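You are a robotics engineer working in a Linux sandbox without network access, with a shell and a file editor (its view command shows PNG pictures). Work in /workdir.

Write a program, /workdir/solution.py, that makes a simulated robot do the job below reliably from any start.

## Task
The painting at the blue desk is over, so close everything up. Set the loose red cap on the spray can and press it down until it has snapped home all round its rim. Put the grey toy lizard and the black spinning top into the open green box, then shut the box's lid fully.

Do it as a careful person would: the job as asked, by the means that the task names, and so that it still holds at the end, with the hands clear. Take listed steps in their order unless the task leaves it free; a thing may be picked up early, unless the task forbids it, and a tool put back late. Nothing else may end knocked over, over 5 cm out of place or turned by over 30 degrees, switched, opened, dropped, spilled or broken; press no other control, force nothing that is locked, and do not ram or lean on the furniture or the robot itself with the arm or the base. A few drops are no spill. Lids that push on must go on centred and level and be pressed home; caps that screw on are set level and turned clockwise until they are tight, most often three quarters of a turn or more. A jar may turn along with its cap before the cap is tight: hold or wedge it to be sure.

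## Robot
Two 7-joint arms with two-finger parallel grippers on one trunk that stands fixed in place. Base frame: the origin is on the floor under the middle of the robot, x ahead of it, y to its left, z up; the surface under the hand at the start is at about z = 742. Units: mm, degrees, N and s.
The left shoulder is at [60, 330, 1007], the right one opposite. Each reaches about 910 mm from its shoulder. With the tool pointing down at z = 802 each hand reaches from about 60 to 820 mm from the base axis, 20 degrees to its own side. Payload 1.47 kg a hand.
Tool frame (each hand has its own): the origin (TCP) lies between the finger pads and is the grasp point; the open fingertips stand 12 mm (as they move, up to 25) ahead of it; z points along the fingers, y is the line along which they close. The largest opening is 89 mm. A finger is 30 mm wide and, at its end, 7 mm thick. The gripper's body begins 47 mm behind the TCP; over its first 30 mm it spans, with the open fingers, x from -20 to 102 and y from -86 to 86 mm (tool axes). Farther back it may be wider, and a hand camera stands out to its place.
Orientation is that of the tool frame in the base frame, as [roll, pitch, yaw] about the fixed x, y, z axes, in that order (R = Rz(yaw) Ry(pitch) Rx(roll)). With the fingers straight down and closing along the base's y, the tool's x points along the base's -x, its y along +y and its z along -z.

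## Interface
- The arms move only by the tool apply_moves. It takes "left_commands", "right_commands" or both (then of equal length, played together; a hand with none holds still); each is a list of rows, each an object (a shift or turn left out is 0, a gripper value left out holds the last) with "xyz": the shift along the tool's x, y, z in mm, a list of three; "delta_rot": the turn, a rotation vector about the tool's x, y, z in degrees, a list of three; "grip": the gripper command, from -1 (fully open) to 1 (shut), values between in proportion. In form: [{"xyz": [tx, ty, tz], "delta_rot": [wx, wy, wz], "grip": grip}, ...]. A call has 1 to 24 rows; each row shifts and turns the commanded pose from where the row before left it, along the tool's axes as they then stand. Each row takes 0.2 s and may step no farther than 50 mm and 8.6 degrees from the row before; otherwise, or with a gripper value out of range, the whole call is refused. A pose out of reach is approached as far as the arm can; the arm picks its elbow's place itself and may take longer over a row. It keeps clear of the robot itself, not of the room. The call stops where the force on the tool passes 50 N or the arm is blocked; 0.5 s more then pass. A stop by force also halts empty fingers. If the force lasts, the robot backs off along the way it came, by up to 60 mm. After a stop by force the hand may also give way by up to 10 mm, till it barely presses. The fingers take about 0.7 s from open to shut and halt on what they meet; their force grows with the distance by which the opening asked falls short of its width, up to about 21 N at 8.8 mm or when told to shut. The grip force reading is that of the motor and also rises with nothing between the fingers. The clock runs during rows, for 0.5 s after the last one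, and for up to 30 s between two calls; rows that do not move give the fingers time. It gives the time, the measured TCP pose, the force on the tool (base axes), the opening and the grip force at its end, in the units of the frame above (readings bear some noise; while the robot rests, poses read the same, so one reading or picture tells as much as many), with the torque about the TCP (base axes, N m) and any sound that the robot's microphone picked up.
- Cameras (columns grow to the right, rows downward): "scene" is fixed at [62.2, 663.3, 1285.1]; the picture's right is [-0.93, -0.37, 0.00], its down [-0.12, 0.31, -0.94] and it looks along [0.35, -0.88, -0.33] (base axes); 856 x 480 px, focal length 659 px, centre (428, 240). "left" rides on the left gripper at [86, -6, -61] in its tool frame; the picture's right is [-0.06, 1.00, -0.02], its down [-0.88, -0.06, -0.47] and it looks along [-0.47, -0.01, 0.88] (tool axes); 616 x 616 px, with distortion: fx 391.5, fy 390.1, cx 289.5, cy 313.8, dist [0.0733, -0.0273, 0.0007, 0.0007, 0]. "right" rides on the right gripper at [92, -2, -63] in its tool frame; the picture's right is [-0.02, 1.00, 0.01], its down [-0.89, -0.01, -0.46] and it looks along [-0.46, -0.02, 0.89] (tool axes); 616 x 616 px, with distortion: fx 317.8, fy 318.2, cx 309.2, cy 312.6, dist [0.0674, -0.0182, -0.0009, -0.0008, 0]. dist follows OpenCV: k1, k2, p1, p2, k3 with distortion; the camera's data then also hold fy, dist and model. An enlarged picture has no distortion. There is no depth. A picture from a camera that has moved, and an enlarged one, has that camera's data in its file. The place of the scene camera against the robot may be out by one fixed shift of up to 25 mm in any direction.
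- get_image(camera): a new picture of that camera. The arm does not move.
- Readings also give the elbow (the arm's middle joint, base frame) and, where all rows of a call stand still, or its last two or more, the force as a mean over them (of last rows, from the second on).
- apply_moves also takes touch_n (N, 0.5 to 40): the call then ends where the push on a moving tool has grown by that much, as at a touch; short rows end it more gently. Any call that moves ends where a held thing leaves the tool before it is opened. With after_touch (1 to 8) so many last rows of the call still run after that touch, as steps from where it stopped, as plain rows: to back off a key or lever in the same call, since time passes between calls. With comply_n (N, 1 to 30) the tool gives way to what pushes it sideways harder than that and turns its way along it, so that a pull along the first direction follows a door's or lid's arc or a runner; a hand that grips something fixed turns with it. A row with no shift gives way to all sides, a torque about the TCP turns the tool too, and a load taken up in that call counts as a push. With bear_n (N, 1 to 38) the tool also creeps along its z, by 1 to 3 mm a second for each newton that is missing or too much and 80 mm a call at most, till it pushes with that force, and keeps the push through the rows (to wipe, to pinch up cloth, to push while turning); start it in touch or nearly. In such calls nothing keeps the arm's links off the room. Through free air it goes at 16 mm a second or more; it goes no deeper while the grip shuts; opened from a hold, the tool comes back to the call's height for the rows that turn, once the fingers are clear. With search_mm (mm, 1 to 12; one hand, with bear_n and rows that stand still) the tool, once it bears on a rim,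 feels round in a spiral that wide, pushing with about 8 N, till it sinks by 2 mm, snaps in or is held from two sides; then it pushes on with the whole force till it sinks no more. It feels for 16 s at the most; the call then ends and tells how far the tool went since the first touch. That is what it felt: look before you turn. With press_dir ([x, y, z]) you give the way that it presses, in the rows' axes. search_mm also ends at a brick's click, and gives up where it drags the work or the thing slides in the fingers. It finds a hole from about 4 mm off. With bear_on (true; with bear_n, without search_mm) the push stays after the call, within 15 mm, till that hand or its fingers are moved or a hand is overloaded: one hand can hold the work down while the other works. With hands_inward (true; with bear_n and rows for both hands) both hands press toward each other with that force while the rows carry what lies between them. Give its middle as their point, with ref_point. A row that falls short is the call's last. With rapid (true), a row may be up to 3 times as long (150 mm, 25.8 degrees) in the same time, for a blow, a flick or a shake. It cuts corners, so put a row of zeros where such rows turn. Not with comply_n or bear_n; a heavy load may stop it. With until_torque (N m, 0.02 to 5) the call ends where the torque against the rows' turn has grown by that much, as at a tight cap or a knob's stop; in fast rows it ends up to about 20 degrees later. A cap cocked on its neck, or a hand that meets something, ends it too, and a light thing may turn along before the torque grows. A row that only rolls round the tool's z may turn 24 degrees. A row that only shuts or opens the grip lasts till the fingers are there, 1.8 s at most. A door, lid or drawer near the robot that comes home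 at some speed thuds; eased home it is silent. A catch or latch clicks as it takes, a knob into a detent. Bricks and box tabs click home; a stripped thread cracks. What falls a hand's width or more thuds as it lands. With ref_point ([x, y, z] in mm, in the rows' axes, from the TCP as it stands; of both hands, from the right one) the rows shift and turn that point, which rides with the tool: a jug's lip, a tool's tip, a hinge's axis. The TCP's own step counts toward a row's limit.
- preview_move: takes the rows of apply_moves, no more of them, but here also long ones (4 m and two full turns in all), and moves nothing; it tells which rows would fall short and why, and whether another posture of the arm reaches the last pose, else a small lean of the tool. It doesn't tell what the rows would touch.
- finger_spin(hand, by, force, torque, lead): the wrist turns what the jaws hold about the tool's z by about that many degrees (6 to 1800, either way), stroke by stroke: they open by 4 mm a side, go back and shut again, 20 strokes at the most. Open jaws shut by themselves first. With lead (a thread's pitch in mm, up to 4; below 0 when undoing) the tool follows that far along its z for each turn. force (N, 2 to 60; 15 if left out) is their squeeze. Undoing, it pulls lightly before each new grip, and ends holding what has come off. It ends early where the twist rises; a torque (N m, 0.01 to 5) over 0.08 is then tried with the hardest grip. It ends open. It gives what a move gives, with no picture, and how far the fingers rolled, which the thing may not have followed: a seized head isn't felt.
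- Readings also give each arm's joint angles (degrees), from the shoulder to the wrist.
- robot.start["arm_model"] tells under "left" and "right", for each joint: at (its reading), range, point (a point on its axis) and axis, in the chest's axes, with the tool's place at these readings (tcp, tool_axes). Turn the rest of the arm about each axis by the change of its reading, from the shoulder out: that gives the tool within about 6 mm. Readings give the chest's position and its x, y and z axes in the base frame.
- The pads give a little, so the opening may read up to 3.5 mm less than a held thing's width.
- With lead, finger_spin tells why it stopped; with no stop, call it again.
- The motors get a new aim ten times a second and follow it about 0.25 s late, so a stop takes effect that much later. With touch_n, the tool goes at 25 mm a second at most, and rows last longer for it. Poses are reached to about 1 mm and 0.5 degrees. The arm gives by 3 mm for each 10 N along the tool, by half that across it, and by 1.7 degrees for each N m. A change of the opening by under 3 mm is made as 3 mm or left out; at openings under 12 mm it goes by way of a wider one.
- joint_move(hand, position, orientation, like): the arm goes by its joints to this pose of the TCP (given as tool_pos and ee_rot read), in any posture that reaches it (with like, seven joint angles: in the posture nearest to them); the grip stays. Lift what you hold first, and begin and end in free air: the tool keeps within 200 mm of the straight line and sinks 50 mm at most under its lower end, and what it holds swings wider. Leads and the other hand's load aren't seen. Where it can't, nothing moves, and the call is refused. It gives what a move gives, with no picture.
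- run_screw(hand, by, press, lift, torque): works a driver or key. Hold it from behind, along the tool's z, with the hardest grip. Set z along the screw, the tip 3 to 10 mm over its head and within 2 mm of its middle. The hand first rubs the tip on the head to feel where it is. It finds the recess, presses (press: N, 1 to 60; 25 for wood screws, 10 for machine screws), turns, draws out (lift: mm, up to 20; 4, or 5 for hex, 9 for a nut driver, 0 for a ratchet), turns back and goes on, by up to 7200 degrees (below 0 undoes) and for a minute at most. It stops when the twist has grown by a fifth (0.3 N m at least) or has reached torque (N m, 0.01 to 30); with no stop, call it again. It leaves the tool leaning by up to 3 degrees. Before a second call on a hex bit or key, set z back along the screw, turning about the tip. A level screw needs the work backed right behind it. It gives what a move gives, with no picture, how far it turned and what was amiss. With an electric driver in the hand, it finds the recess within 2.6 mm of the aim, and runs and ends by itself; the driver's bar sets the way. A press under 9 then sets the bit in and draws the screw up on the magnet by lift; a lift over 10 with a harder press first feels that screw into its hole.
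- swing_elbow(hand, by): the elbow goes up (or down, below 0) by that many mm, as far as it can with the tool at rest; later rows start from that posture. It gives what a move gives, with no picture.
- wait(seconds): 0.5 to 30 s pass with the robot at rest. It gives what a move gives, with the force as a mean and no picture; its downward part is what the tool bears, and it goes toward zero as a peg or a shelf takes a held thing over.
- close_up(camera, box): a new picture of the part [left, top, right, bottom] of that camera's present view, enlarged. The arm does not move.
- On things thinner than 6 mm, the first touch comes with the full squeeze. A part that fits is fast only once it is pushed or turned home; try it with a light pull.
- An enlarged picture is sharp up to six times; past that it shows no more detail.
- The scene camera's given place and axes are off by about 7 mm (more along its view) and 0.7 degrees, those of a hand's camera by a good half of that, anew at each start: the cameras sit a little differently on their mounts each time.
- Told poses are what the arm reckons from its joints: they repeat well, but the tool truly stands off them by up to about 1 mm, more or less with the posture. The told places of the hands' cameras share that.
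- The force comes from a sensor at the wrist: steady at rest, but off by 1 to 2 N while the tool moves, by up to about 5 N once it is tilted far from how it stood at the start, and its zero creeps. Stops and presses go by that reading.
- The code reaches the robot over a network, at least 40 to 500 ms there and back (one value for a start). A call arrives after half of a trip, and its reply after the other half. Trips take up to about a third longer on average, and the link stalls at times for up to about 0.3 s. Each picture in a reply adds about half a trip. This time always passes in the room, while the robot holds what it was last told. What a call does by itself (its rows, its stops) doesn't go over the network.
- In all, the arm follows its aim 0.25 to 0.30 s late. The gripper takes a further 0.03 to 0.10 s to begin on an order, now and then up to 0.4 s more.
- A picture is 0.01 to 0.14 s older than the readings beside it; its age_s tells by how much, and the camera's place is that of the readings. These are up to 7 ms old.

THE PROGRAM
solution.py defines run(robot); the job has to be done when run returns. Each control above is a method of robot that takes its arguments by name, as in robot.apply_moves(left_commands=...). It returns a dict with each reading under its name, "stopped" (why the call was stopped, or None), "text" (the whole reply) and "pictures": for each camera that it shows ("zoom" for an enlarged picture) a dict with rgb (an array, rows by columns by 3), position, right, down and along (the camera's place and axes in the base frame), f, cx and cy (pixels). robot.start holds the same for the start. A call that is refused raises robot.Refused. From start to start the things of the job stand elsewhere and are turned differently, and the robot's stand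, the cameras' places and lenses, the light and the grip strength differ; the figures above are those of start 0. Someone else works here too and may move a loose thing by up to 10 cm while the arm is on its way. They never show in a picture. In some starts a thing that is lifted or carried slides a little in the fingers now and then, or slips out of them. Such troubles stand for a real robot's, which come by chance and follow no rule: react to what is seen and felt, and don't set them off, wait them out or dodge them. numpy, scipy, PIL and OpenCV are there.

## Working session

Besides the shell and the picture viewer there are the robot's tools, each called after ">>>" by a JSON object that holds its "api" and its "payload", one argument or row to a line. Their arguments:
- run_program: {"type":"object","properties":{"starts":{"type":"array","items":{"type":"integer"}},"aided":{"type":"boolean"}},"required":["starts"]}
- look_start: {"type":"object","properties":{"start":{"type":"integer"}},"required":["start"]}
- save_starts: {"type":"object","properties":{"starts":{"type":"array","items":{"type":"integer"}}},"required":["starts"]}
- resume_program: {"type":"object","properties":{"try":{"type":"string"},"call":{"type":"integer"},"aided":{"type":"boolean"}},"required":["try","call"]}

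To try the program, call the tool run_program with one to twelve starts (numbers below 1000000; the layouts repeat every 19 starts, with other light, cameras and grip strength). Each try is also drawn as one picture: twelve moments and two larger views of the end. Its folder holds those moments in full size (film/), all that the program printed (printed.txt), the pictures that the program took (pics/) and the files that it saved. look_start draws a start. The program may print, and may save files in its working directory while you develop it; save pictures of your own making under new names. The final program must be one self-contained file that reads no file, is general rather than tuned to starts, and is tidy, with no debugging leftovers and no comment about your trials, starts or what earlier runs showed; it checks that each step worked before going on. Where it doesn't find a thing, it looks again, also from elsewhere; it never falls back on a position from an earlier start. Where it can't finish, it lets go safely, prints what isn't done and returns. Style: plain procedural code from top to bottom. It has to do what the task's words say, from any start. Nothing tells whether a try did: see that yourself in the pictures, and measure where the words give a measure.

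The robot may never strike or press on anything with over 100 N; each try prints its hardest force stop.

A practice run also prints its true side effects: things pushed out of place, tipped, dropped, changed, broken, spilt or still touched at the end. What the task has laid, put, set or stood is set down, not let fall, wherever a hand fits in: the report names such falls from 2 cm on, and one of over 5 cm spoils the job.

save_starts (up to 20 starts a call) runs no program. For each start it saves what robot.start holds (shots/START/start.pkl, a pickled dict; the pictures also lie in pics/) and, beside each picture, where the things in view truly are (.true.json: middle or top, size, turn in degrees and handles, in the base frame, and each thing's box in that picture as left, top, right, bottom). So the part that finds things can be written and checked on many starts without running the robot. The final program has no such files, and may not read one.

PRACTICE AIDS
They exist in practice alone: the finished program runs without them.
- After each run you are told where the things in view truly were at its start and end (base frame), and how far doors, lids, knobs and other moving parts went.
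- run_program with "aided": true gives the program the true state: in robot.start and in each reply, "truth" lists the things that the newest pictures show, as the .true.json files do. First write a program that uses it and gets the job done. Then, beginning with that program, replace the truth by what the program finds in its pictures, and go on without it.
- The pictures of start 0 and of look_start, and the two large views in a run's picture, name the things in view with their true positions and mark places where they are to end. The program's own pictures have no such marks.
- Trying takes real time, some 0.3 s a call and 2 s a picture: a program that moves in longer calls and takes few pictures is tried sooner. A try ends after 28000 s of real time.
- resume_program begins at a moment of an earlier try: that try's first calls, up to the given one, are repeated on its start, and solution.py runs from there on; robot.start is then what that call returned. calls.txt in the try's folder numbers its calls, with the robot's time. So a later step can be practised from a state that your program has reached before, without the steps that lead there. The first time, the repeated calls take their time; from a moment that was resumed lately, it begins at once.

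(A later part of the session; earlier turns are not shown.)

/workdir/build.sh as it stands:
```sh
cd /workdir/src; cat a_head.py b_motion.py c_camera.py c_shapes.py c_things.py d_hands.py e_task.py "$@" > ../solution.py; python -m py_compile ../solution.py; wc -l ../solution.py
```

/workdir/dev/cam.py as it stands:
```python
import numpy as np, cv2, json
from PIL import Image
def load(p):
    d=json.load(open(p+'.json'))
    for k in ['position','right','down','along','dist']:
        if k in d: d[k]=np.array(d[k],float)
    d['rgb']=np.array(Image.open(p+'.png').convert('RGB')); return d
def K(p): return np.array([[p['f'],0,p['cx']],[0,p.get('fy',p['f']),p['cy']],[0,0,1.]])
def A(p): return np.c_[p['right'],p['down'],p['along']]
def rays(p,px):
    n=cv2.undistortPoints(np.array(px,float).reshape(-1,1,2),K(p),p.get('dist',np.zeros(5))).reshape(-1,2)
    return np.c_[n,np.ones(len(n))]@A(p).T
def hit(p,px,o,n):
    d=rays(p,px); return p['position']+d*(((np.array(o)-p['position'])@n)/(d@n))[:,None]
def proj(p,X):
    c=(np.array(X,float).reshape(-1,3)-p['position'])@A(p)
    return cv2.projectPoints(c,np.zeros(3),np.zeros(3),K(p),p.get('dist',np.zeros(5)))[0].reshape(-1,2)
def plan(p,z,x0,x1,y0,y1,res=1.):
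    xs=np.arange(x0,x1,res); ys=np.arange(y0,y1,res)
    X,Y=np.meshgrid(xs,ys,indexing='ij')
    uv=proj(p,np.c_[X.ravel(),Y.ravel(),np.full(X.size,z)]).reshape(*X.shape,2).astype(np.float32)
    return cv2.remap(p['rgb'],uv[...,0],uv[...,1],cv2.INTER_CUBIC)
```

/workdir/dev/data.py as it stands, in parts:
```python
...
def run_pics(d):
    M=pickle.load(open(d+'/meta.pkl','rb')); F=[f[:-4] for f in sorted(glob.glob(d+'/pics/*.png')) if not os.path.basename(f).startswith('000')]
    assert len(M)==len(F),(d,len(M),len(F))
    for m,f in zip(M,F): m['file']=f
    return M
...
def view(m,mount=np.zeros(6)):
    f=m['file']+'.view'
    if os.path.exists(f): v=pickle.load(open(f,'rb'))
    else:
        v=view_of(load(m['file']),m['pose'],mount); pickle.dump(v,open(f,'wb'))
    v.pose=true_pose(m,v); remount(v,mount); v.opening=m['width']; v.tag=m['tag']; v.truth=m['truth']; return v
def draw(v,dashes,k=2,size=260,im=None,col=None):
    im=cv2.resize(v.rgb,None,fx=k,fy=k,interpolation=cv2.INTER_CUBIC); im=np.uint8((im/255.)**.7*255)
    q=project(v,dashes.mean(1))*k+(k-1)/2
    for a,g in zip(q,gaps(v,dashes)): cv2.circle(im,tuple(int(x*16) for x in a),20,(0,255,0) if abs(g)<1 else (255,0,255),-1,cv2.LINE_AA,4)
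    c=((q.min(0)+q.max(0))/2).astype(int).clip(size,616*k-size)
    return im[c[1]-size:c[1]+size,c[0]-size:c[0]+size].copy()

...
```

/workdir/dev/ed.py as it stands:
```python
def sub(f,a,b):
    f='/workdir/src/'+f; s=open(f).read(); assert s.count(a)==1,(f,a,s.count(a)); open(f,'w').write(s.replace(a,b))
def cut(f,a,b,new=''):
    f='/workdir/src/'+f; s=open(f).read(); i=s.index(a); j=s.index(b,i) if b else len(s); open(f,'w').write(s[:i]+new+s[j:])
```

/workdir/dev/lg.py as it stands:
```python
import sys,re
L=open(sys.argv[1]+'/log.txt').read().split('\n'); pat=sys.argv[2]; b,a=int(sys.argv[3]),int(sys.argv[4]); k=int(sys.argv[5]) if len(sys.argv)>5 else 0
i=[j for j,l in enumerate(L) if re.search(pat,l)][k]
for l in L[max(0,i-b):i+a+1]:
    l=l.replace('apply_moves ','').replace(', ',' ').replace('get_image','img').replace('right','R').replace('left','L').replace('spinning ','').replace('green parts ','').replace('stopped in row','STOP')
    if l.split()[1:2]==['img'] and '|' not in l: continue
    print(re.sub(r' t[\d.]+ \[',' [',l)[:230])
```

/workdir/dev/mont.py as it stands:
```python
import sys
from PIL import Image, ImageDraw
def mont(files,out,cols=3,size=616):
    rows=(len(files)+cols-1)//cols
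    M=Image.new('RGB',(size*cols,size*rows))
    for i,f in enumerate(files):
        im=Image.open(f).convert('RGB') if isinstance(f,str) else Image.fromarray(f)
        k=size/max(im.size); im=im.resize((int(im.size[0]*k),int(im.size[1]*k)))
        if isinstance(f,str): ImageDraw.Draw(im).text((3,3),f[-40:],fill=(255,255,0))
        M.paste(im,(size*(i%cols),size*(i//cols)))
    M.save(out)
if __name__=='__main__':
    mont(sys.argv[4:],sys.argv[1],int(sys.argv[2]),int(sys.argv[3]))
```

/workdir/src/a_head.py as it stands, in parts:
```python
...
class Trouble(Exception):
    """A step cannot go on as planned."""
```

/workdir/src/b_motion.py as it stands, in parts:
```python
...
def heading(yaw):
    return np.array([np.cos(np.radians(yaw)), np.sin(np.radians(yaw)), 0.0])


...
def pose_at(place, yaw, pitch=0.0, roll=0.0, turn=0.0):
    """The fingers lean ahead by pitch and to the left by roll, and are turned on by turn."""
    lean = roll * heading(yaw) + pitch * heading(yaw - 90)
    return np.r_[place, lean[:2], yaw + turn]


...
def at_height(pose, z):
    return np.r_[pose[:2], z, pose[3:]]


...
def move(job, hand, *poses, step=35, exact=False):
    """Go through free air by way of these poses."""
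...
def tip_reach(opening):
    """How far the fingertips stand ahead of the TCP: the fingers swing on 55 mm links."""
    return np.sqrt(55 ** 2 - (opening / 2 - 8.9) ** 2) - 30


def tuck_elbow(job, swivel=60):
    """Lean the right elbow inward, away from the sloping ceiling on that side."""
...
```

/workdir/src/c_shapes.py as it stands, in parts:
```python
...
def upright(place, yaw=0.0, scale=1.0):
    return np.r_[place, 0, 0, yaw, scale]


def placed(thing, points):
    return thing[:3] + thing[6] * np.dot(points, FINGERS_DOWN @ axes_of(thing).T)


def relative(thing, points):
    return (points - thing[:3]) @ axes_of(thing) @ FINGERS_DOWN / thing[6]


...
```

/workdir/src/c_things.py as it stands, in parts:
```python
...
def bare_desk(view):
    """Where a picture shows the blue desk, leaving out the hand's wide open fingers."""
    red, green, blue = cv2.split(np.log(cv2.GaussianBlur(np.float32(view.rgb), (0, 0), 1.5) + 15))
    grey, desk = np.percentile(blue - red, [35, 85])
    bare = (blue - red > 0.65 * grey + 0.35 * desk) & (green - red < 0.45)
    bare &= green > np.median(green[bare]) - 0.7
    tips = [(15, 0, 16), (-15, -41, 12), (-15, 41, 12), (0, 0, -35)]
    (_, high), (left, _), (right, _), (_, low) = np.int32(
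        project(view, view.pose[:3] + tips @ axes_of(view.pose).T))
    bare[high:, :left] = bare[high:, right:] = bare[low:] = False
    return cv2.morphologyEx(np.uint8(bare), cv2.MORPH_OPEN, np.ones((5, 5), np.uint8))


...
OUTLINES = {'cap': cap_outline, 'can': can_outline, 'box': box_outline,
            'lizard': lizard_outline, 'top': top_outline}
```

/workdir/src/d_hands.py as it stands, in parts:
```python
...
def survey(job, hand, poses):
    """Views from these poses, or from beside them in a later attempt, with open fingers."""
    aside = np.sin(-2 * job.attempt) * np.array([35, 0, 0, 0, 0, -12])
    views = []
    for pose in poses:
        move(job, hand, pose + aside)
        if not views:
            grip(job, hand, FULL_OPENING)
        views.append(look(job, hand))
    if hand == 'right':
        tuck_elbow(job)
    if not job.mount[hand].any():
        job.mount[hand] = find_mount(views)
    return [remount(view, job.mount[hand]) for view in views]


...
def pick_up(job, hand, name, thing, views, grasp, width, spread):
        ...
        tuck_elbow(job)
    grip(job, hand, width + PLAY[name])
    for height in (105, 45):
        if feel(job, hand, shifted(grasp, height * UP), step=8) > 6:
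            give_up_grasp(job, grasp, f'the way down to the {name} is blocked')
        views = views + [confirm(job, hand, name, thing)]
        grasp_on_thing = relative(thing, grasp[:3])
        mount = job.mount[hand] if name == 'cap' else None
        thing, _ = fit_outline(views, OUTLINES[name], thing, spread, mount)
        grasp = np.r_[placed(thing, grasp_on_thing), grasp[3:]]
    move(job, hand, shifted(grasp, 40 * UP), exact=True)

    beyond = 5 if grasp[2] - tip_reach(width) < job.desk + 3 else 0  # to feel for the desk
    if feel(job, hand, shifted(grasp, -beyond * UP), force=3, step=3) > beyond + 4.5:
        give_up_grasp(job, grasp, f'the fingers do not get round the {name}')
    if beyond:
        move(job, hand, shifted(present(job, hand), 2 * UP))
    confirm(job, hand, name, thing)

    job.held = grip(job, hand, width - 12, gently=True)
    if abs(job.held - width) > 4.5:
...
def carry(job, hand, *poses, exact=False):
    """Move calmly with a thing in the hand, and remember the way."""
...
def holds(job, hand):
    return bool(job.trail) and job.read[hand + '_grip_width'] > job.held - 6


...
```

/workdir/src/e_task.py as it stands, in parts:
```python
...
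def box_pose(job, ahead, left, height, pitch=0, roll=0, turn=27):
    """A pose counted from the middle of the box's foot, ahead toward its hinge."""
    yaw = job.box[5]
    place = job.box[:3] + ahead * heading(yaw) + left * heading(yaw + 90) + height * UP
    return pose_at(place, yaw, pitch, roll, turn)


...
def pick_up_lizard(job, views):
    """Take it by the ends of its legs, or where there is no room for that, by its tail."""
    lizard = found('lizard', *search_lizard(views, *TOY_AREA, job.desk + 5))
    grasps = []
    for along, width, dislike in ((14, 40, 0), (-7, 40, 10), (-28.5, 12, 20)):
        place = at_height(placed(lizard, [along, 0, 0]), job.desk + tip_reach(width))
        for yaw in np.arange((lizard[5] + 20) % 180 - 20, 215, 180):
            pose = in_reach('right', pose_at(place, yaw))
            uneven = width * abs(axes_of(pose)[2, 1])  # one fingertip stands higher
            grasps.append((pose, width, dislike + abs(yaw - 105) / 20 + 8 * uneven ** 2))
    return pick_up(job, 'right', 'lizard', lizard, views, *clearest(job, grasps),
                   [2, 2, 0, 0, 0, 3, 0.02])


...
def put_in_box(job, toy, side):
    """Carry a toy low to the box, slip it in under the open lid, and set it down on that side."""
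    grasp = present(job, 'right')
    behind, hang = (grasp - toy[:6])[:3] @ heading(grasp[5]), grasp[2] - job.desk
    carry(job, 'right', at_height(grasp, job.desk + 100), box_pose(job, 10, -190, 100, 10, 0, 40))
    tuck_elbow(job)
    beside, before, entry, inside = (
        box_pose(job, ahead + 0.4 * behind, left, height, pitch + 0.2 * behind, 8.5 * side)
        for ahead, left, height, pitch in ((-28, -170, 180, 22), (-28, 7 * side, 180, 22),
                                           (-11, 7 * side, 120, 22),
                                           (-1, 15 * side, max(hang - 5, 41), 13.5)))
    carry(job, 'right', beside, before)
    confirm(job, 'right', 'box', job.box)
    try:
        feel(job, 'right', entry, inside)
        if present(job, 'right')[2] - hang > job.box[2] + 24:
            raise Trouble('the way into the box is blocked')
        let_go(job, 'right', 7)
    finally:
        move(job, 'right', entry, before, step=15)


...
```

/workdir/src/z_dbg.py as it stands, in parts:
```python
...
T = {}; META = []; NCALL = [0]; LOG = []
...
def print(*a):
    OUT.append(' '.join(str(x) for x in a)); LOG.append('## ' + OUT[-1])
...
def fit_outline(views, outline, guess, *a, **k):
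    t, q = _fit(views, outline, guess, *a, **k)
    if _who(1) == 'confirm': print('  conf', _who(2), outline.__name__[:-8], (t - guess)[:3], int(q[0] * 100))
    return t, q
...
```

View /workdir/v/a.png

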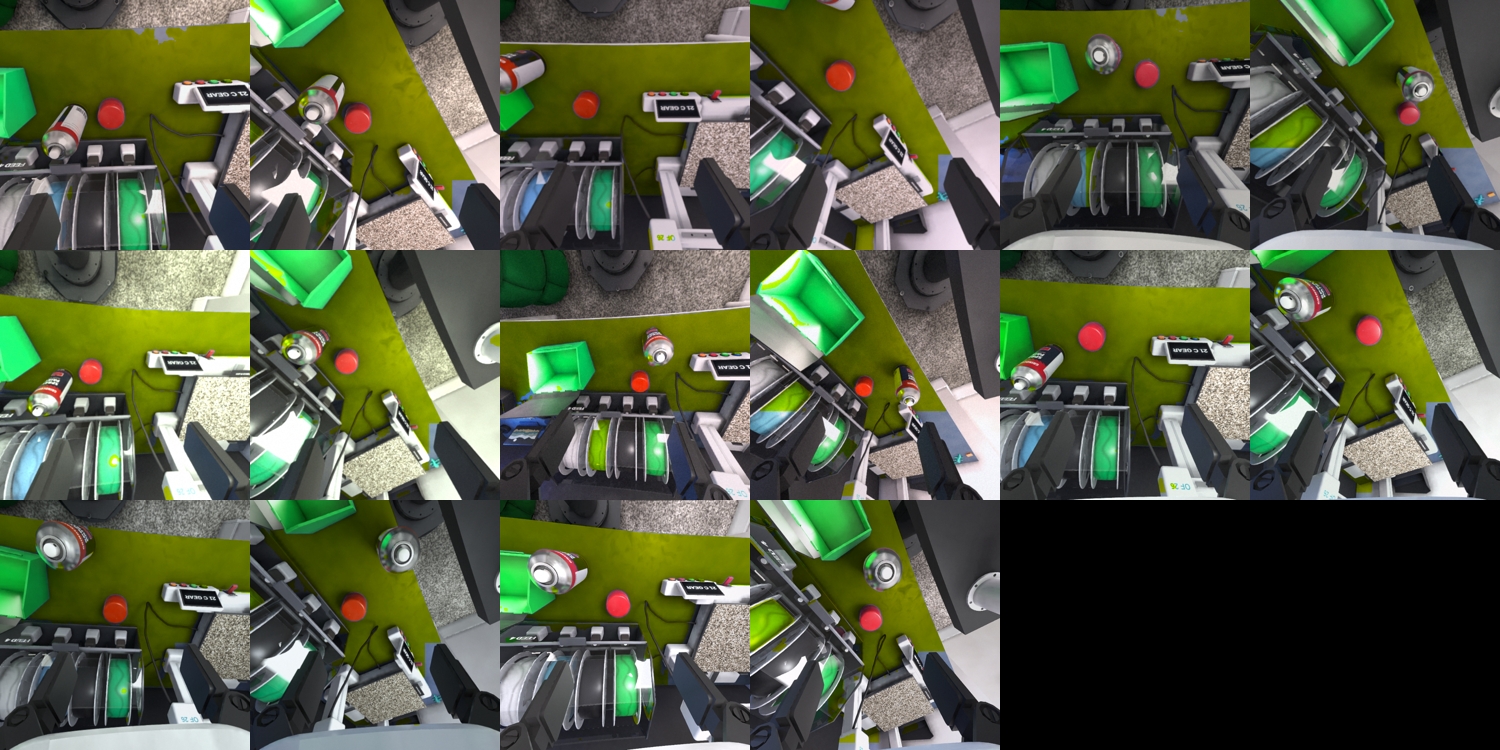

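```bash
cd /workdir/dev; python - <<'E'
from ed import *
sub('c_things.py',"    return cv2.morphologyEx(np.uint8(bare), cv2.MORPH_OPEN, np.ones((5, 5), np.uint8))\n","""    patches = ndimage.label(ndimage.binary_opening(bare, np.ones((5, 5))))[0]
    return (patches > 0) & (np.bincount(patches.ravel())[patches] > bare.sum() / 6)
""")
E
OMP_NUM_THREADS=1 python t_plan.py | cut -c1-60; bash ../build.sh z_dbg.py
```

```text
_start0 [-0.7 -0.   3.3 -0.7] -15.0 20.0 plan -15 20 0.1 i 6
_start1 [ 0.2 -0.5  0.7 -0.6] 0.0 10.0 plan 15 0 0.1 i 9.82 
start10 [ 0.9  0.3  0.6 -0. ] 120.0 0.0 plan 15 0 0.1 i 7.32
start11 [-0.1 -0.5  1.2  0.2] -15.0 20.0 plan -15 20 0.1 i 6
start14 [-0.3  0.5 -0.4 -0.4] 30.0 20.0 plan 30 20 0.1 i 22.
_start4 [-0.   0.4  2.1 -0.4] 45.0 0.0 plan 0 0 0.1 i 8.33 0
_start5 [-0.4 -0.   1.5 -0.8] 0.0 20.0 plan 0 20 0.1 i 7.9 0
_start6 [-0.4 -0.7  1.7 -0.6] 0.0 10.0 plan 0 10 0.1 i 7.84 
1016 ../solution.py
```

>>> {"api": "run_program", "payload": {
  "starts": [7,14],
  "aided": true
}}

```text
start 7: the program ran to its end; ended at 635 s after 453 calls; force stops 0; side effects: critter was dropped, not set down; toy lizard was let fall 6 cm into its place; picture: runs/016_start7/film.png
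truly, at the start (base frame, mm): spray can middle [330.0, 59.0, 833.0], turned -126.0 degrees; toy lizard middle [673.0, -389.0, 744.0], turned -82.0 degrees; green parts box inside top [375.0, -120.0, 742.0], turned -86.0 degrees; spinning top middle [670.0, -246.0, 765.0], turned 36.0 degrees; green parts box lid middle [425.0, -117.0, 914.0], turned to 112.0 degrees (shut 0.0, open 112.0); green parts box middle [372.0, -120.0, 798.0], turned -86.0 degrees; spool feeder lid middle [638.0, 55.0, 931.0], turned to -0.0 degrees (shut 0.0, open 72.0); spool feeder dry button middle [502.0, -147.0, 774.0], slid to -0.0 (shut 0.0, open 3.0); lid middle [402.0, 131.0, 766.0], turned -147.0 degrees; filament spool middle [648.0, 100.0, 862.0], turned 2.0 degrees; model tower middle [558.0, -459.0, 772.0], turned -88.0 degrees; gantry lead middle [462.0, 292.0, 819.0]; filament spool middle [651.0, 12.0, 862.0], turned 2.0 degrees; filament spool middle [654.0, -76.0, 862.0], turned 2.0 degrees; filament spool middle [644.0, 188.0, 862.0], turned -179.0 degrees; toy lizard middle [595.0, -384.0, 744.0], turned -28.0 degrees
truly, at the end (base frame, mm): spray can middle [331.0, 58.0, 833.0], turned -126.0 degrees; toy lizard middle [610.0, -364.0, 752.0], turned -74.0 degrees; green parts box inside top [375.0, -120.0, 742.0], turned -86.0 degrees; spinning top middle [670.0, -246.0, 765.0], turned 36.0 degrees; green parts box lid middle [425.0, -117.0, 914.0], turned to 112.0 degrees (shut 0.0, open 112.0); model tower middle [558.0, -459.0, 772.0], turned -88.0 degrees; toy lizard middle [596.0, -386.0, 744.0], turned -27.0 degrees; model tree middle [602.0, -507.0, 776.0], turned -48.0 degrees; black tray middle [581.0, -508.0, 763.0], turned -88.0 degrees; brass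 nozzle middle [675.0, -302.0, 747.0], turned -72.0 degrees; nozzle tray middle [672.0, -276.0, 753.0], turned -82.0 degrees; relief picture middle [771.0, -451.0, 786.0], turned -84.0 degrees; model tower middle [564.0, -558.0, 772.0], turned -8.0 degrees; light bar middle [822.0, -573.0, 870.0], turned -92.0 degrees; lid middle [331.0, 58.0, 921.0], turned -126.0 degrees; gantry lead middle [462.0, 292.0, 819.0]
truly, parts that move: green parts box lid turns from 0 (shut) to 112 (open) degrees: 112 at the start, 112 to 112 on the way, 112 at the end; spool feeder lid turns from 0 (shut) to 72 (open) degrees: -0 at the start, -0 to -0 on the way, -0 at the end; spool feeder dry button slides from 0 (shut) to 3 (open) mm: -0 at the start, -0 to -0 on the way, -0 at the end; open printer preheat button slides from 0 (shut) to 3 (open) mm: -0 at the start, -0 to -0 on the way, -0 at the end; open printer stop button slides from 0 (shut) to 3 (open) mm: -0 at the start, -0 to -0 on the way, -0 at the end; open printer start button slides from 0 (shut) to 3 (open) mm: -0 at the start, -0 to -0 on the way, -0 at the end; open printer gantry slides from -112 (shut) to 100 (open) mm: -0 at the start, -0 to -0 on the way, -0 at the end; open printer bed slides from -70 (shut) to 100 (open) mm: -0 at the start, -0 to -0 on the way, -0 at the end

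start 14: the program ran to its end; ended at 478 s after 299 calls; force stops 0; side effects: none; picture: runs/016_start14/film.png
truly, at the start (base frame, mm): spray can middle [374.0, 219.0, 830.0], turned -70.0 degrees; toy lizard middle [790.0, -313.0, 752.0], turned -64.0 degrees; green parts box inside top [469.0, -55.0, 751.0], turned -78.0 degrees; spinning top middle [759.0, -176.0, 773.0], turned -49.0 degrees; green parts box lid middle [515.0, -45.0, 921.0], turned to 108.4 degrees (shut 0.0, open 112.0); lid middle [517.0, 198.0, 771.0], turned -56.0 degrees; green parts box middle [467.0, -55.0, 806.0], turned -78.0 degrees; spool feeder lid middle [725.0, 131.0, 939.0], turned to -0.0 degrees (shut 0.0, open 72.0); gantry lead middle [534.0, 356.0, 827.0]; open printer preheat button middle [409.0, 363.0, 773.0], slid to -0.0 (shut 0.0, open 3.0); open printer stop button middle [406.0, 391.0, 773.0], slid to -0.0 (shut 0.0, open 3.0); filament spool middle [732.0, 177.0, 870.0], turned 6.0 degrees
truly, at the end (base frame, mm): spray can middle [376.0, 218.0, 830.0], turned -69.0 degrees; green parts box inside top [471.0, -54.0, 751.0], turned -78.0 degrees; green parts box lid middle [471.0, -54.0, 850.0], turned to -0.0 degrees (shut 0.0, open 112.0); lid middle [376.0, 218.0, 907.0], turned -61.0 degrees; green parts box middle [469.0, -55.0, 806.0], turned -78.0 degrees; spool feeder dry button middle [602.0, -79.0, 782.0], slid to -0.0 (shut 0.0, open 3.0); open printer preheat button middle [409.0, 363.0, 773.0], slid to -0.0 (shut 0.0, open 3.0); open printer stop button middle [406.0, 391.0, 773.0], slid to -0.0 (shut 0.0, open 3.0); gantry lead middle [534.0, 356.0, 827.0]; filament spool middle [750.0, 2.0, 870.0], turned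 6.0 degrees; spool feeder lid middle [725.0, 131.0, 939.0], turned to -0.0 degrees (shut 0.0, open 72.0); open printer start button middle [403.0, 419.0, 773.0], slid to -0.0 (shut 0.0, open 3.0); open printer next file button middle [400.0, 447.0, 773.0], slid to -0.0 (shut 0.0, open 3.0); filament spool middle [741.0, 89.0, 870.0], turned 6.0 degrees; open printer power switch middle [393.0, 519.0, 783.0], turned to 50.0 degrees (shut 0.0, open 50.0); spool feeder middle [725.0, 123.0, 811.0], turned -84.0 degrees
truly, parts that move: green parts box lid turns from 0 (shut) to 112 (open) degrees: 108.4 at the start, -0 to 108.4 on the way, -0 at the end; spool feeder lid turns from 0 (shut) to 72 (open) degrees: -0 at the start, -0 to -0 on the way, -0 at the end; open printer preheat button slides from 0 (shut) to 3 (open) mm: -0 at the start, -0 to -0 on the way, -0 at the end; open printer stop button slides from 0 (shut) to 3 (open) mm: -0 at the start, -0 to -0 on the way, -0 at the end; open printer start button slides from 0 (shut) to 3 (open) mm: -0 at the start, -0 to -0 on the way, -0 at the end; spool feeder dry button slides from 0 (shut) to 3 (open) mm: -0 at the start, -0 to -0 on the way, -0 at the end; open printer next file button slides from 0 (shut) to 3 (open) mm: -0 at the start, -0 to -0 on the way, -0 at the end; open printer power switch turns from 0 (shut) to 50 (open) degrees: 50 at the start, 50 to 50 on the way, 50 at the end
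```

```bash
cd /workdir/dev; cat ../runs/016_start14/out.txt; echo; tail -n +20 ../runs/016_start7/out.txt; python lg.py ../runs/016_start7 'stow: ' 14 3
```

```text
  found cap [516.6 197.6 748.6   0.    0.    0.   60.8] [100 100 100 100 100 100]
  found can [374.3 218.2 749.2   0.    0.    0.   60.8] [79 79 81 86 83 73]
  grasp [516.6 197.6 786.7  10.  -17.3  30. ] 60.8
  conf pick_up cap [0.7 0.2 0.2] 100
  conf pick_up cap [ 0.   0.1 -1.7] 100
  conf pick_up cap [ 0.2  0.1 -0.5] 98
  conf set_cap_on_can can [ 0.6  0.4 -0.3] 67
  conf set_cap_on_can can [-0.2  0.5  1.4] 52
  held [-0.2 -0.1 -0.8  0.1  0.1] 93
  feel set_cap_on_can 10.4
  press 176.7 -13.1 snap
  conf press_cap_home cap [-0.7 -0.3 -0.3] 80
  feel press_cap_home 9.1
  press 207.7 0.1 
  feel press_cap_home 9.0
  press 207.6 0.2 
  feel press_cap_home 9.4
  press 207.9 -0.3 
  feel press_cap_home 9.0
  press 207.6 0.1 
  feel press_cap_home 9.2
  press 207.8 -0.4 
  conf press_cap_home cap [ 0.6 -1.2 -0.3] 79
  found box [468.4 -55.1 747.5   0.    0.   11.7   1. ] [85 91 90 89 84 84]
  conf look_at_box box [ 0.3  0.6 -0.1] 78
  covered 0.0
  found lizard [ 788.  -313.   752.7   -0.     0.   116.     1. ] [80 79 88 82]
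  grasp [ 781.9 -300.4  771.5    0.    -1.1  116. ] 40
  conf pick_up lizard [ 2.4  0.2 -1. ] 83
  conf pick_up lizard [ 1.  -0.9  1. ] 78
  feel pick_up 5.3
  conf pick_up lizard [ 1.4 -1.7  1.1] 62
  conf put_in_box box [ 1.   0.8 -0.5] 80
  feel put_in_box 2.8
  conf look_at_box box [ 0.5  0.4 -0.3] 77
  covered 8.45
  found box [469.  -55.  746.7   0.    0.   11.7   1. ] [94 87 82]
  conf look_at_box box [ 0.2  0.5 -0.4] 77
  covered 8.38
  found top [ 760.  -175.3  791.     0.     0.     0.     1. ] [55 73 70 63]
  grasp [ 760.  -175.3  805.6    9.7   -2.6   75. ] 50
  conf pick_up top [-1.  -1.4  2.1] 92
  conf pick_up top [-0.3  0.4  0.4] 81
  conf pick_up top [-0.4 -0.2  0.2] 70
  conf put_in_box box [ 0.7  0.7 -0.1] 76
  feel put_in_box 6.9
  conf look_at_box box [ 1.3  0.6 -0.4] 75
  covered 30.19
  found box [470.3 -54.8 746.7   0.    0.   11.9   1. ] [90 90 82]
  feel shut_lid 20.3
  press 118.2 -4.4 click
  conf look_at_box box [0.3 0.6 0.5] 75
Done: the can is capped, both toys are in the box, and its lid is shut.

  press 232.3 0.2 
  feel press_cap_home 8.3
  press 232.4 -0.2 
  conf press_cap_home cap [ 1.  -1.2 -1.2] 93
  found box [ 374.3 -119.2  737.1    0.     0.     3.9    1. ] [60 65 82 83 87 76]
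  conf look_at_box box [-0.5 -0.2  0.1] 77
  covered 0.0
  found lizard [ 670.  -387.   745.2   -0.     0.    98.     1. ] [79 86 85 68]
  grasp [ 668.1 -373.1  764.1    0.     0.    98. ] 40
  conf pick_up lizard [ 2.2 -1.8 -0.5] 78
  conf pick_up lizard [ 1.2 -1.1 -0.1] 57
  feel pick_up 3.5
  conf pick_up lizard [ 1.7 -2.  -0.1] 42
stow: stopped in row 6 (right hand): the held thing left the tool; the commanded pose is now the measured one
  found box [ 374.  -119.1  737.3    0.     0.     3.8    1. ] [83 89 72]
  conf look_at_box box [-0.1 -0.4 -0.1] 78
  covered 0.0
  found lizard [ 606.  -367.   745.2   -0.     0.   110.     1. ] [40 53 79 62]
  grasp [ 601.2 -353.8  764.1    0.     0.   110. ] 40
  conf pick_up lizard [-0.4  0.2 -0.3] 48
  conf pick_up lizard [ 0.4  1.9 -0.3] 47
  feel pick_up 13.1
stow: the fingers do not get round the lizard
  found box [ 374.  -120.2  739.5    0.     0.     3.8    1. ] [80 83 77]
  conf look_at_box box [-0.4  0.5  0.1] 77
  covered 0.0
  found lizard [ 607.  -368.   745.2   -0.     0.   110.     1. ] [66 60 76 55]
  grasp [ 609.4 -374.6  764.1    0.     0.   110. ] 40
  conf pick_up lizard [-0.8  1.2 -1.1] 48
  conf pick_up lizard [-0.9 -2.6 -0.6] 37
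  feel pick_up 13.1
stow: the fingers do not get round the lizard
  found box [ 374.2 -119.4  737.1    0.     0.     3.9    1. ] [81 86 75]
  conf look_at_box box [-0.3 -0.   0.2] 76
  covered 0.0
  found lizard [ 607.  -368.   745.2   -0.     0.   110.     1. ] [60 59 79 57]
  grasp [ 616.7 -394.8  765.1    0.     0.   110. ] 12
  conf pick_up lizard [-1.1  2.6  0.1] 50
  conf pick_up lizard [0.6 1.  0.7] 37
  feel pick_up 25.1
stow: the fingers do not get round the lizard
  found box [ 374.  -119.1  737.4    0.     0.     3.9    1. ] [81 87 71]
  conf look_at_box box [-0.1 -0.5  0.1] 80
  covered 0.0
  found lizard [ 609.  -363.   745.2   -0.     0.   108.     1. ] [38 53 79 65]
  grasp [ 604.7 -349.7  764.1    0.     0.   108. ] 40
  conf pick_up lizard [-0.4  1.3 -1. ] 46
  conf pick_up lizard [ 0.8  1.4 -0.5] 49
  feel pick_up 13.2
stow: the fingers do not get round the lizard
  found box [ 374.3 -119.6  737.7    0.     0.     3.8    1. ] [83 85 77]
  conf look_at_box box [-0.3  0.1  0.1] 75
  covered 0.0
  found lizard [ 610.  -363.   745.2   -0.     0.   108.     1. ] [67 65 77 54]
  grasp [ 612.2 -369.7  764.1    0.     0.   108. ] 40
  conf pick_up lizard [-1.5  3.1 -1.8] 56
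  conf pick_up lizard [-0.5  1.4 -0.3] 39
  feel pick_up 13.3
stow: the fingers do not get round the lizard
  found box [ 374.2 -119.5  737.6    0.     0.     3.8    1. ] [83 84 68]
  conf look_at_box box [-0.2  0.1 -0.2] 76
  covered 0.0
  found lizard [ 610.  -363.   745.2   -0.     0.   108.     1. ] [71 66 77 52]
  grasp [ 618.8 -390.1  765.1    0.     0.   108. ] 12
  conf pick_up lizard [-1.3  1.4 -1. ] 50
  conf pick_up lizard [-0.1  2.8 -1.4] 35
stow: the lizard is not where it should be
Not done: putting the grey lizard into the box; putting the spinning top into the box; shutting the box
188 R [668.0 -375.5 808.1] [-179.9 0.1 -82.1] w48.8 F[0.3 0.0 0.1] q[-137 -65 108 87 64 74 44] e[295 -180 1113]  
##   conf pick_up lizard [ 1.2 -1.1 -0.1] 57
191 R [668.6 -375.0 803.2] [179.5 -0.3 -82.1] w48.8 F[0.3 0.0 -0.1] q[-137 -66 108 86 63 74 45] e[296 -179 1108]  
192 R [668.7 -374.7 803.3] [-179.9 0.1 -81.5] w48.8 F[0.2 0.1 0.1] q[-137 -66 108 87 64 74 44] e[296 -180 1111]  
193 R [668.7 -374.8 803.4] [-179.9 0.1 -82.1] w48.8 F[0.2 0.2 -0.1] q[-137 -66 108 87 64 74 44] e[296 -179 1109]  
194 R [668.8 -374.4 761.8] [180.0 0.1 -82.1] w48.8 F[0.4 0.2 0.5] q[-138 -69 111 87 67 71 44] e[302 -179 1091] STOP 16 (R hand): the forc 
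##   feel pick_up 3.5
195 R [668.7 -374.6 763.6] [-179.9 0.1 -82.1] w48.8 F[0.2 0.0 0.0] q[-138 -69 111 87 67 71 44] e[302 -178 1093]  
##   conf pick_up lizard [ 1.7 -2.  -0.1] 42
198 R [668.8 -374.8 763.4] [-180.0 -0.3 -82.0] w40.0 F[0.1 0.3 0.0] q[-138 -69 111 87 67 71 44] e[301 -178 1093]   | grey: 671 -389 744 t0 y-82
199 R [668.8 -374.6 840.7] [-180.0 -0.3 -82.0] w40.0 F[0.1 0.4 0.0] q[-136 -63 105 86 61 77 45] e[290 -182 1124]   | grey: 671 -389 821 t0 y-82
200 R [586.0 -354.9 839.7] [-177.0 0.7 -98.6] w27.6 F[-0.1 0.0 0.4] q[-117 -59 97 111 65 70 55] e[222 -125 1151] STOP 6 (R hand): the held   | grey: 607 -369 753 t15 y-73 | black: 595 -387 744 t0 y-27
## stow: STOP 6 (R hand): the held thing L the tool; the commanded pose is now the measured one
201 R [585.5 -355.3 990.1] [-177.0 0.7 -98.6] w27.6 F[0.2 0.3 0.0] q[-115 -50 83 100 52 85 61] e[202 -148 1195]  
202 R [347.9 -170.1 1054.6] [-179.7 0.1 -119.3] w27.6 F[-0.2 0.4 0.0] q[-64 -72 47 124 48 110 95] e[-22 -71 1128]  
203 R [348.0 -170.1 1054.5] [-179.8 0.1 -119.3] w88.8 F[0.3 0.1 -0.1] q[-64 -72 47 124 48 111 95] e[-21 -71 1129]  
```

```bash
cd /workdir/dev; export OMP_NUM_THREADS=1; cat > conf.py <<'E'
from data import *
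import re
# conf.py RUNS regex cols size [half]
ims=[]
for d in sys.argv[1].split(','):
    for m in run_pics('/workdir/runs/'+d):
        if re.search(sys.argv[2],m['tag']) and m['thing'] is not None:
            v=view(m,m['mount']); t=m['thing']; o=OUTLINES[m['tag'].split(':')[1]]
            ims.append(draw(v,placed(t,o(relative(t,v.place))),2,int(sys.argv[5]) if len(sys.argv)>5 else 220))
mont(ims[:int(sys.argv[6]) if len(sys.argv)>6 else 99],'/workdir/v/a.png',int(sys.argv[3]),int(sys.argv[4]))
E
python conf.py 016_start14,016_start7 lizard 6 280 220 12; grep -o "grey: [^|]*" ../runs/016_start7/log.txt | tr '\n' ';'
```

```text
grey: 673 -389 744 t0 y-82 ;grey: 671 -389 744 t0 y-82;grey: 671 -389 821 t0 y-82;grey: 607 -369 753 t15 y-73 ;grey: 608 -368 753 t15 y-72;grey: 610 -365 755 t0 y-74 ;grey: 610 -364 752 t14 y-74;grey: 610 -364 752 t13 y-74;grey: 610 -364 752 t14 y-74;grey: 610 -364 752 t13 y-74 ;grey: 610 -364 752 t14 y-74 ;
```

View /workdir/v/a.png

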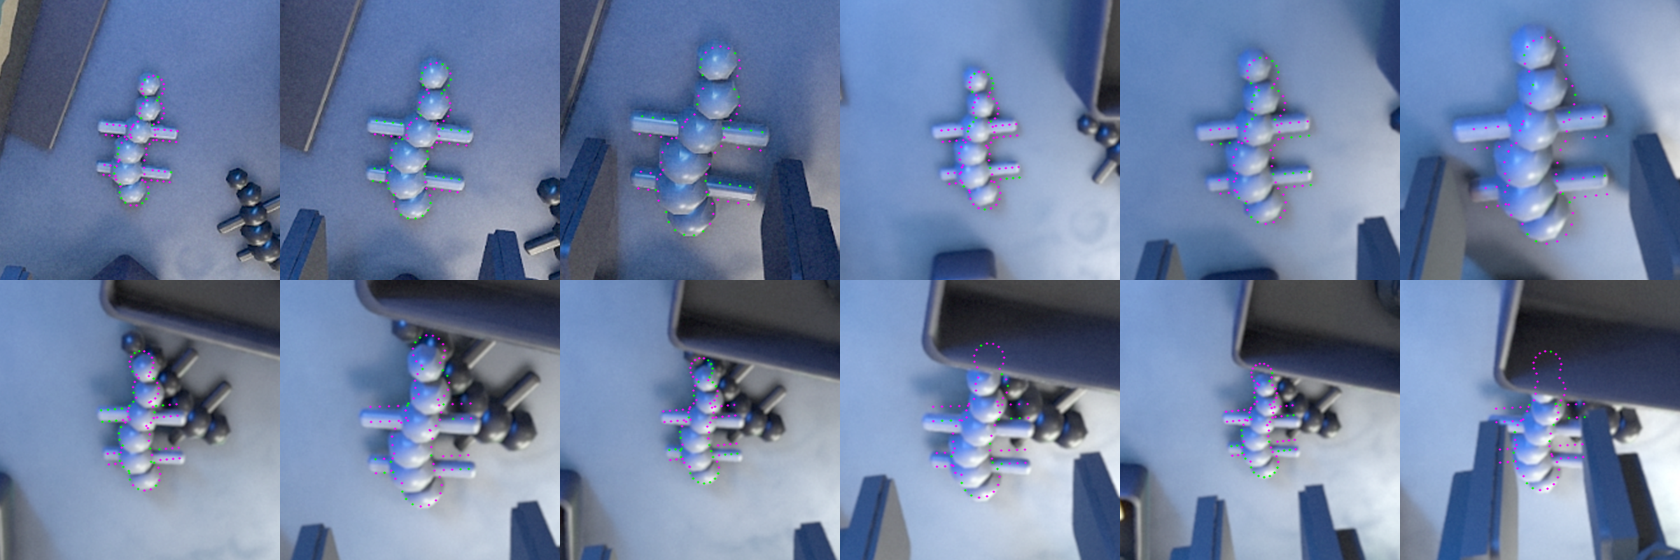

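```bash
cd /workdir/dev; export OMP_NUM_THREADS=1; cat > t_ref.py <<'E'
from data import *
for d in sorted(glob.glob('/workdir/runs/016_*')):
    M=run_pics(d)
    for i,m in enumerate(M):
        if m['tag']=='pick_up:lizard' and M[i-1]['tag']!='pick_up:lizard':
            V=[view(x,m['mount']) for x in M[i-4:i+2]]; t=m['truth']['grey']; print(d[-7:],t['tilt'],end=' ')
            for W,sp in ((V[-2:],[3,3,0,0,0,3,.02]),(V[-2:],[3,3,1,0,0,3,.02]),(V[-2:],[3,3,4,8,8,3,.01]),(V,[3,3,4,8,8,3,.01])):
                l,q=fit_outline(W[:-1],lizard_outline,m['thing'],sp,tries=12); l,q=fit_outline(W,lizard_outline,l,sp,tries=12); print(l[:3]-t['centre'],np.hypot(*l[3:5]).round(),np.int32(q[-2:]*100),end=' | ')
            print()
E
python t_ref.py
```

```text
start14 0 [ 0.3 -0.3  0.7] 0.0 [85 82] | [ 0.2  0.1 -0.4] 0.0 [85 80] | [ 0.1  0.2 -0.6] 2.0 [84 83] | [ 0.   0.1 -0.6] 1.0 [84 82] | 
_start7 0 [-0.7 -0.4  1.2] 0.0 [76 70] | [-0.7  1.1 -1.7] 0.0 [78 75] | [-0.7  1.6 -2.6] 1.0 [78 70] | [-0.8  1.  -1.7] 1.0 [76 71] | 
_start7 15 [-2.9  3.6 -7.8] 0.0 [58 42] | [-1.2  2.5 -7.6] 0.0 [47 49] | [-0.9  1.7 -2.7] 17.0 [79 71] | [-0.9  1.2 -2. ] 16.0 [79 68] | 
_start7 15 [-2.6  3.8 -7.8] 0.0 [55 40] | [-1.2  4.  -8.7] 0.0 [52 42] | [-0.4  1.3 -2. ] 16.0 [77 70] | [-0.4  0.5 -1.4] 15.0 [75 65] | 
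_start7 15 [-1.8  2.9 -7.8] 0.0 [59 35] | [-1.5  2.8 -6.5] 0.0 [54 43] | [-1.   0.4 -2. ] 16.0 [68 55] | [-1.1  0.1 -1.7] 16.0 [68 56] | 
_start7 14 [-1.6  2.  -6.8] 0.0 [60 37] | [-1.9  3.  -8.6] 0.0 [53 37] | [-0.6  0.7 -1.7] 15.0 [78 71] | [-0.6  0.7 -1.6] 14.0 [80 62] | 
_start7 14 [-1.   3.2 -6.8] 0.0 [61 51] | [-0.8  2.6 -6. ] 0.0 [62 50] | [-0.7  2.  -2.9] 15.0 [74 70] | [-0.5  0.7 -1.2] 14.0 [76 72] | 
_start7 14 [-1.4  3.1 -6.8] 0.0 [62 41] | [-1.2  2.8 -6.5] 0.0 [59 42] | [-0.9  1.5 -3.1] 13.0 [81 49] | [-0.7  0.4 -1.7] 13.0 [77 49] | 
```

```bash
cd /workdir/dev; export OMP_NUM_THREADS=1; python - <<'E'
from ed import *
sub('d_hands.py','< 0.37','< 0.3')
sub('d_hands.py','thing, spread, mount)','thing, spread, mount, tries=12)')
sub('d_hands.py',"beyond = 5 if grasp[2] - tip_reach(width) < job.desk + 3 else 0  # to feel for the desk","beyond = 5 if name == 'lizard' else 0  # it is so flat that the fingers feel for the desk")
sub('e_task.py',"job.desk + 5))","job.desk + 4))")
sub('e_task.py',"or where there is no room for that, by its tail.","or where there is no room for that, by tail or head.")
sub('e_task.py',"((14, 40, 0), (-7, 40, 10), (-28.5, 12, 20)):","((14, 40, 0), (-7, 40, 10), (24, 40, 15),\n                                  (-28.5, 12, 20), (35, 15, 25), (-17, 40, 30)):")
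sub('e_task.py',"[2, 2, 0, 0, 0, 3, 0.02]","[3, 3, 4, 8, 8, 3, 0.01]")
sub('e_task.py',"    carry(job, 'right', at_height(grasp, job.desk + 100), box_pose(job, 10, -190, 100, 10, 0, 40))\n",
"""    lane = [box_pose(job, ahead, -190, 100, 10, 0, turn) for ahead, turn in ((190, 75), (10, 40))
            if ahead < max(relative(job.box, grasp[:3])[0], 20)]  # free desk on the box's right
    carry(job, 'right', at_height(grasp, job.desk + 100), *lane)
""")
sub('d_hands.py',"""    for pose in poses:
        move(job, hand, pose, step=15, exact=exact)
        job.trail.append(pose)
    if not holds(job, hand):
        raise Trouble('the hand has lost its hold')
""","""    for pose in poses:
        move(job, hand, pose, step=15, exact=exact)
        job.trail.append(pose)
        if not holds(job, hand):
            raise Trouble('the hand has lost its hold')
""")
E
cat > t_rel.py <<'E'
from data import *
for d in sorted(glob.glob('/workdir/runs/01[456]_*')):
    M=pickle.load(open(d+'/meta.pkl','rb')); T=[m for m in M if m['hand']=='right'][8]['truth']
    b=T['green parts box inside']; box=upright(np.r_[b['top'][:2],0],b['yaw']+90,1)
    f=T.get('spool feeder'); c=np.array(f['centre'])+heading(f['yaw'])*f['size'][0]/2-heading(f['yaw']+90)*f['size'][1]/2
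    print(d[-7:],*[(n[:6],*relative(box,np.array(T[n]['centre']))[:2].astype(int).tolist()) for n in('grey','black','spinning top','black tray') if n in T],'corner',relative(box,c)[:2].astype(int))
E
python t_rel.py; bash ../build.sh z_dbg.py
```

```text
start14 ('grey', 249, -382) ('black', 183, -298) ('spinni', 258, -178) ('black ', 116, -406) corner [125 -59]
start16 ('grey', 282, -315) ('black', 212, -269) ('spinni', 303, -149) ('black ', 193, -393) corner [126 -36]
_start2 ('grey', 322, -252) ('black', 237, -243) ('spinni', 303, -108) ('black ', 222, -369) corner [125 -20]
_start3 ('grey', 324, -242) ('black', 242, -229) ('spinni', 276, -87) ('black ', 195, -358) corner [128  -9]
_start0 ('grey', 295, -276) ('black', 220, -255) ('spinni', 278, -115) ('black ', 205, -379) corner [129 -25]
_start1 ('grey', 230, -357) ('black', 157, -322) ('spinni', 243, -212) ('black ', 114, -439) corner [120 -77]
start10 ('grey', 253, -317) ('black', 180, -293) ('spinni', 238, -187) ('black ', 149, -415) corner [120 -53]
start11 ('grey', 214, -354) ('black', 135, -330) ('spinni', 251, -221) ('black ', 84, -443) corner [117 -85]
start14 ('grey', 260, -319) ('black', 183, -298) ('spinni', 258, -178) ('black ', 116, -406) corner [125 -59]
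_start4 ('grey', 317, -269) ('black', 237, -253) ('spinni', 291, -112) ('black ', 231, -377) corner [132 -30]
_start5 ('grey', 333, -257) ('black', 253, -255) ('spinni', 289, -128) ('black ', 250, -380) corner [141 -35]
_start6 ('grey', 292, -294) ('black', 209, -277) ('spinni', 262, -161) ('black ', 167, -394) corner [124 -44]
start14 ('grey', 260, -319) ('black', 183, -298) ('spinni', 258, -178) ('black ', 116, -406) corner [125 -59]
_start7 ('grey', 278, -289) ('black', 201, -278) ('spinni', 285, -146) ('black ', 178, -401) corner [123 -42]
1019 ../solution.py
```

```bash
cd /workdir/dev; export OMP_NUM_THREADS=1; python - <<'E'
from ed import *
cut('e_task.py',"    lane = [box_pose","    tuck_elbow(job)\n    beside","""    if grasp[0] > job.box[0] + 90:
        lane = job.box[1] - 190, job.desk + 100  # over the free desk on the box's right
        carry(job, 'right', at_height(grasp, lane[1]), pose_at([grasp[0] - 75, *lane], 75, 10),
              pose_at([job.box[0] + 10, *lane], 40, 10))
    else:
        carry(job, 'right', at_height(grasp, job.desk + 180))
""")
E
bash ../build.sh z_dbg.py
cat > sm.py <<'E'
import sys,glob,re
for d in sorted(glob.glob('/workdir/runs/'+sys.argv[1]+'*')):
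    o=[]
    for l in open(d+'/out.txt').read().split('\n'):
        w=l.split()
        if not w: continue
        n=[float(x) for x in re.findall(r'-?\d+\.?\d*',l)]
        if w[0]=='conf': o.append(w[2][:3]+w[-1]+('!' if max(map(abs,n[:3]))>2.2 else ''))
        elif w[0]=='found': o.append('F'+w[1][:3]+str(int(sorted(n[7:])[-2]))+('' if abs(n[3])+abs(n[4])<8 else '(t%d)'%(n[3]**2+n[4]**2)**.5))
        elif w[0]=='grasp': o.append('G(%d,%d y%d l%d w%d)'%(n[0],n[1],n[5],round((n[3]**2+n[4]**2)**.5),n[6]))
        elif w[0]=='feel':
            if w[1]!='press_cap_home' or not o[-1].startswith(('h','p')): o.append({'press_cap_home':'h'}.get(w[1],'f')+w[2])
        elif w[0]=='press':
            if abs(n[1])>.8 or len(w)>3: o.append('p'+''.join(w[2:]))
        elif w[0]=='covered': o.append('c%d'%n[0])
        elif w[0]=='held': o.append('held(%s)'%' '.join('%g'%x for x in n))
        else: o.append('<<'+(l[:5] if l.startswith('Done') else 'SLIP' if 'left the tool' in l else l[:150])+'>>\n  ')
    print(d.split('/')[-1],' '.join(o).strip())
E
```

```text
1022 ../solution.py
```

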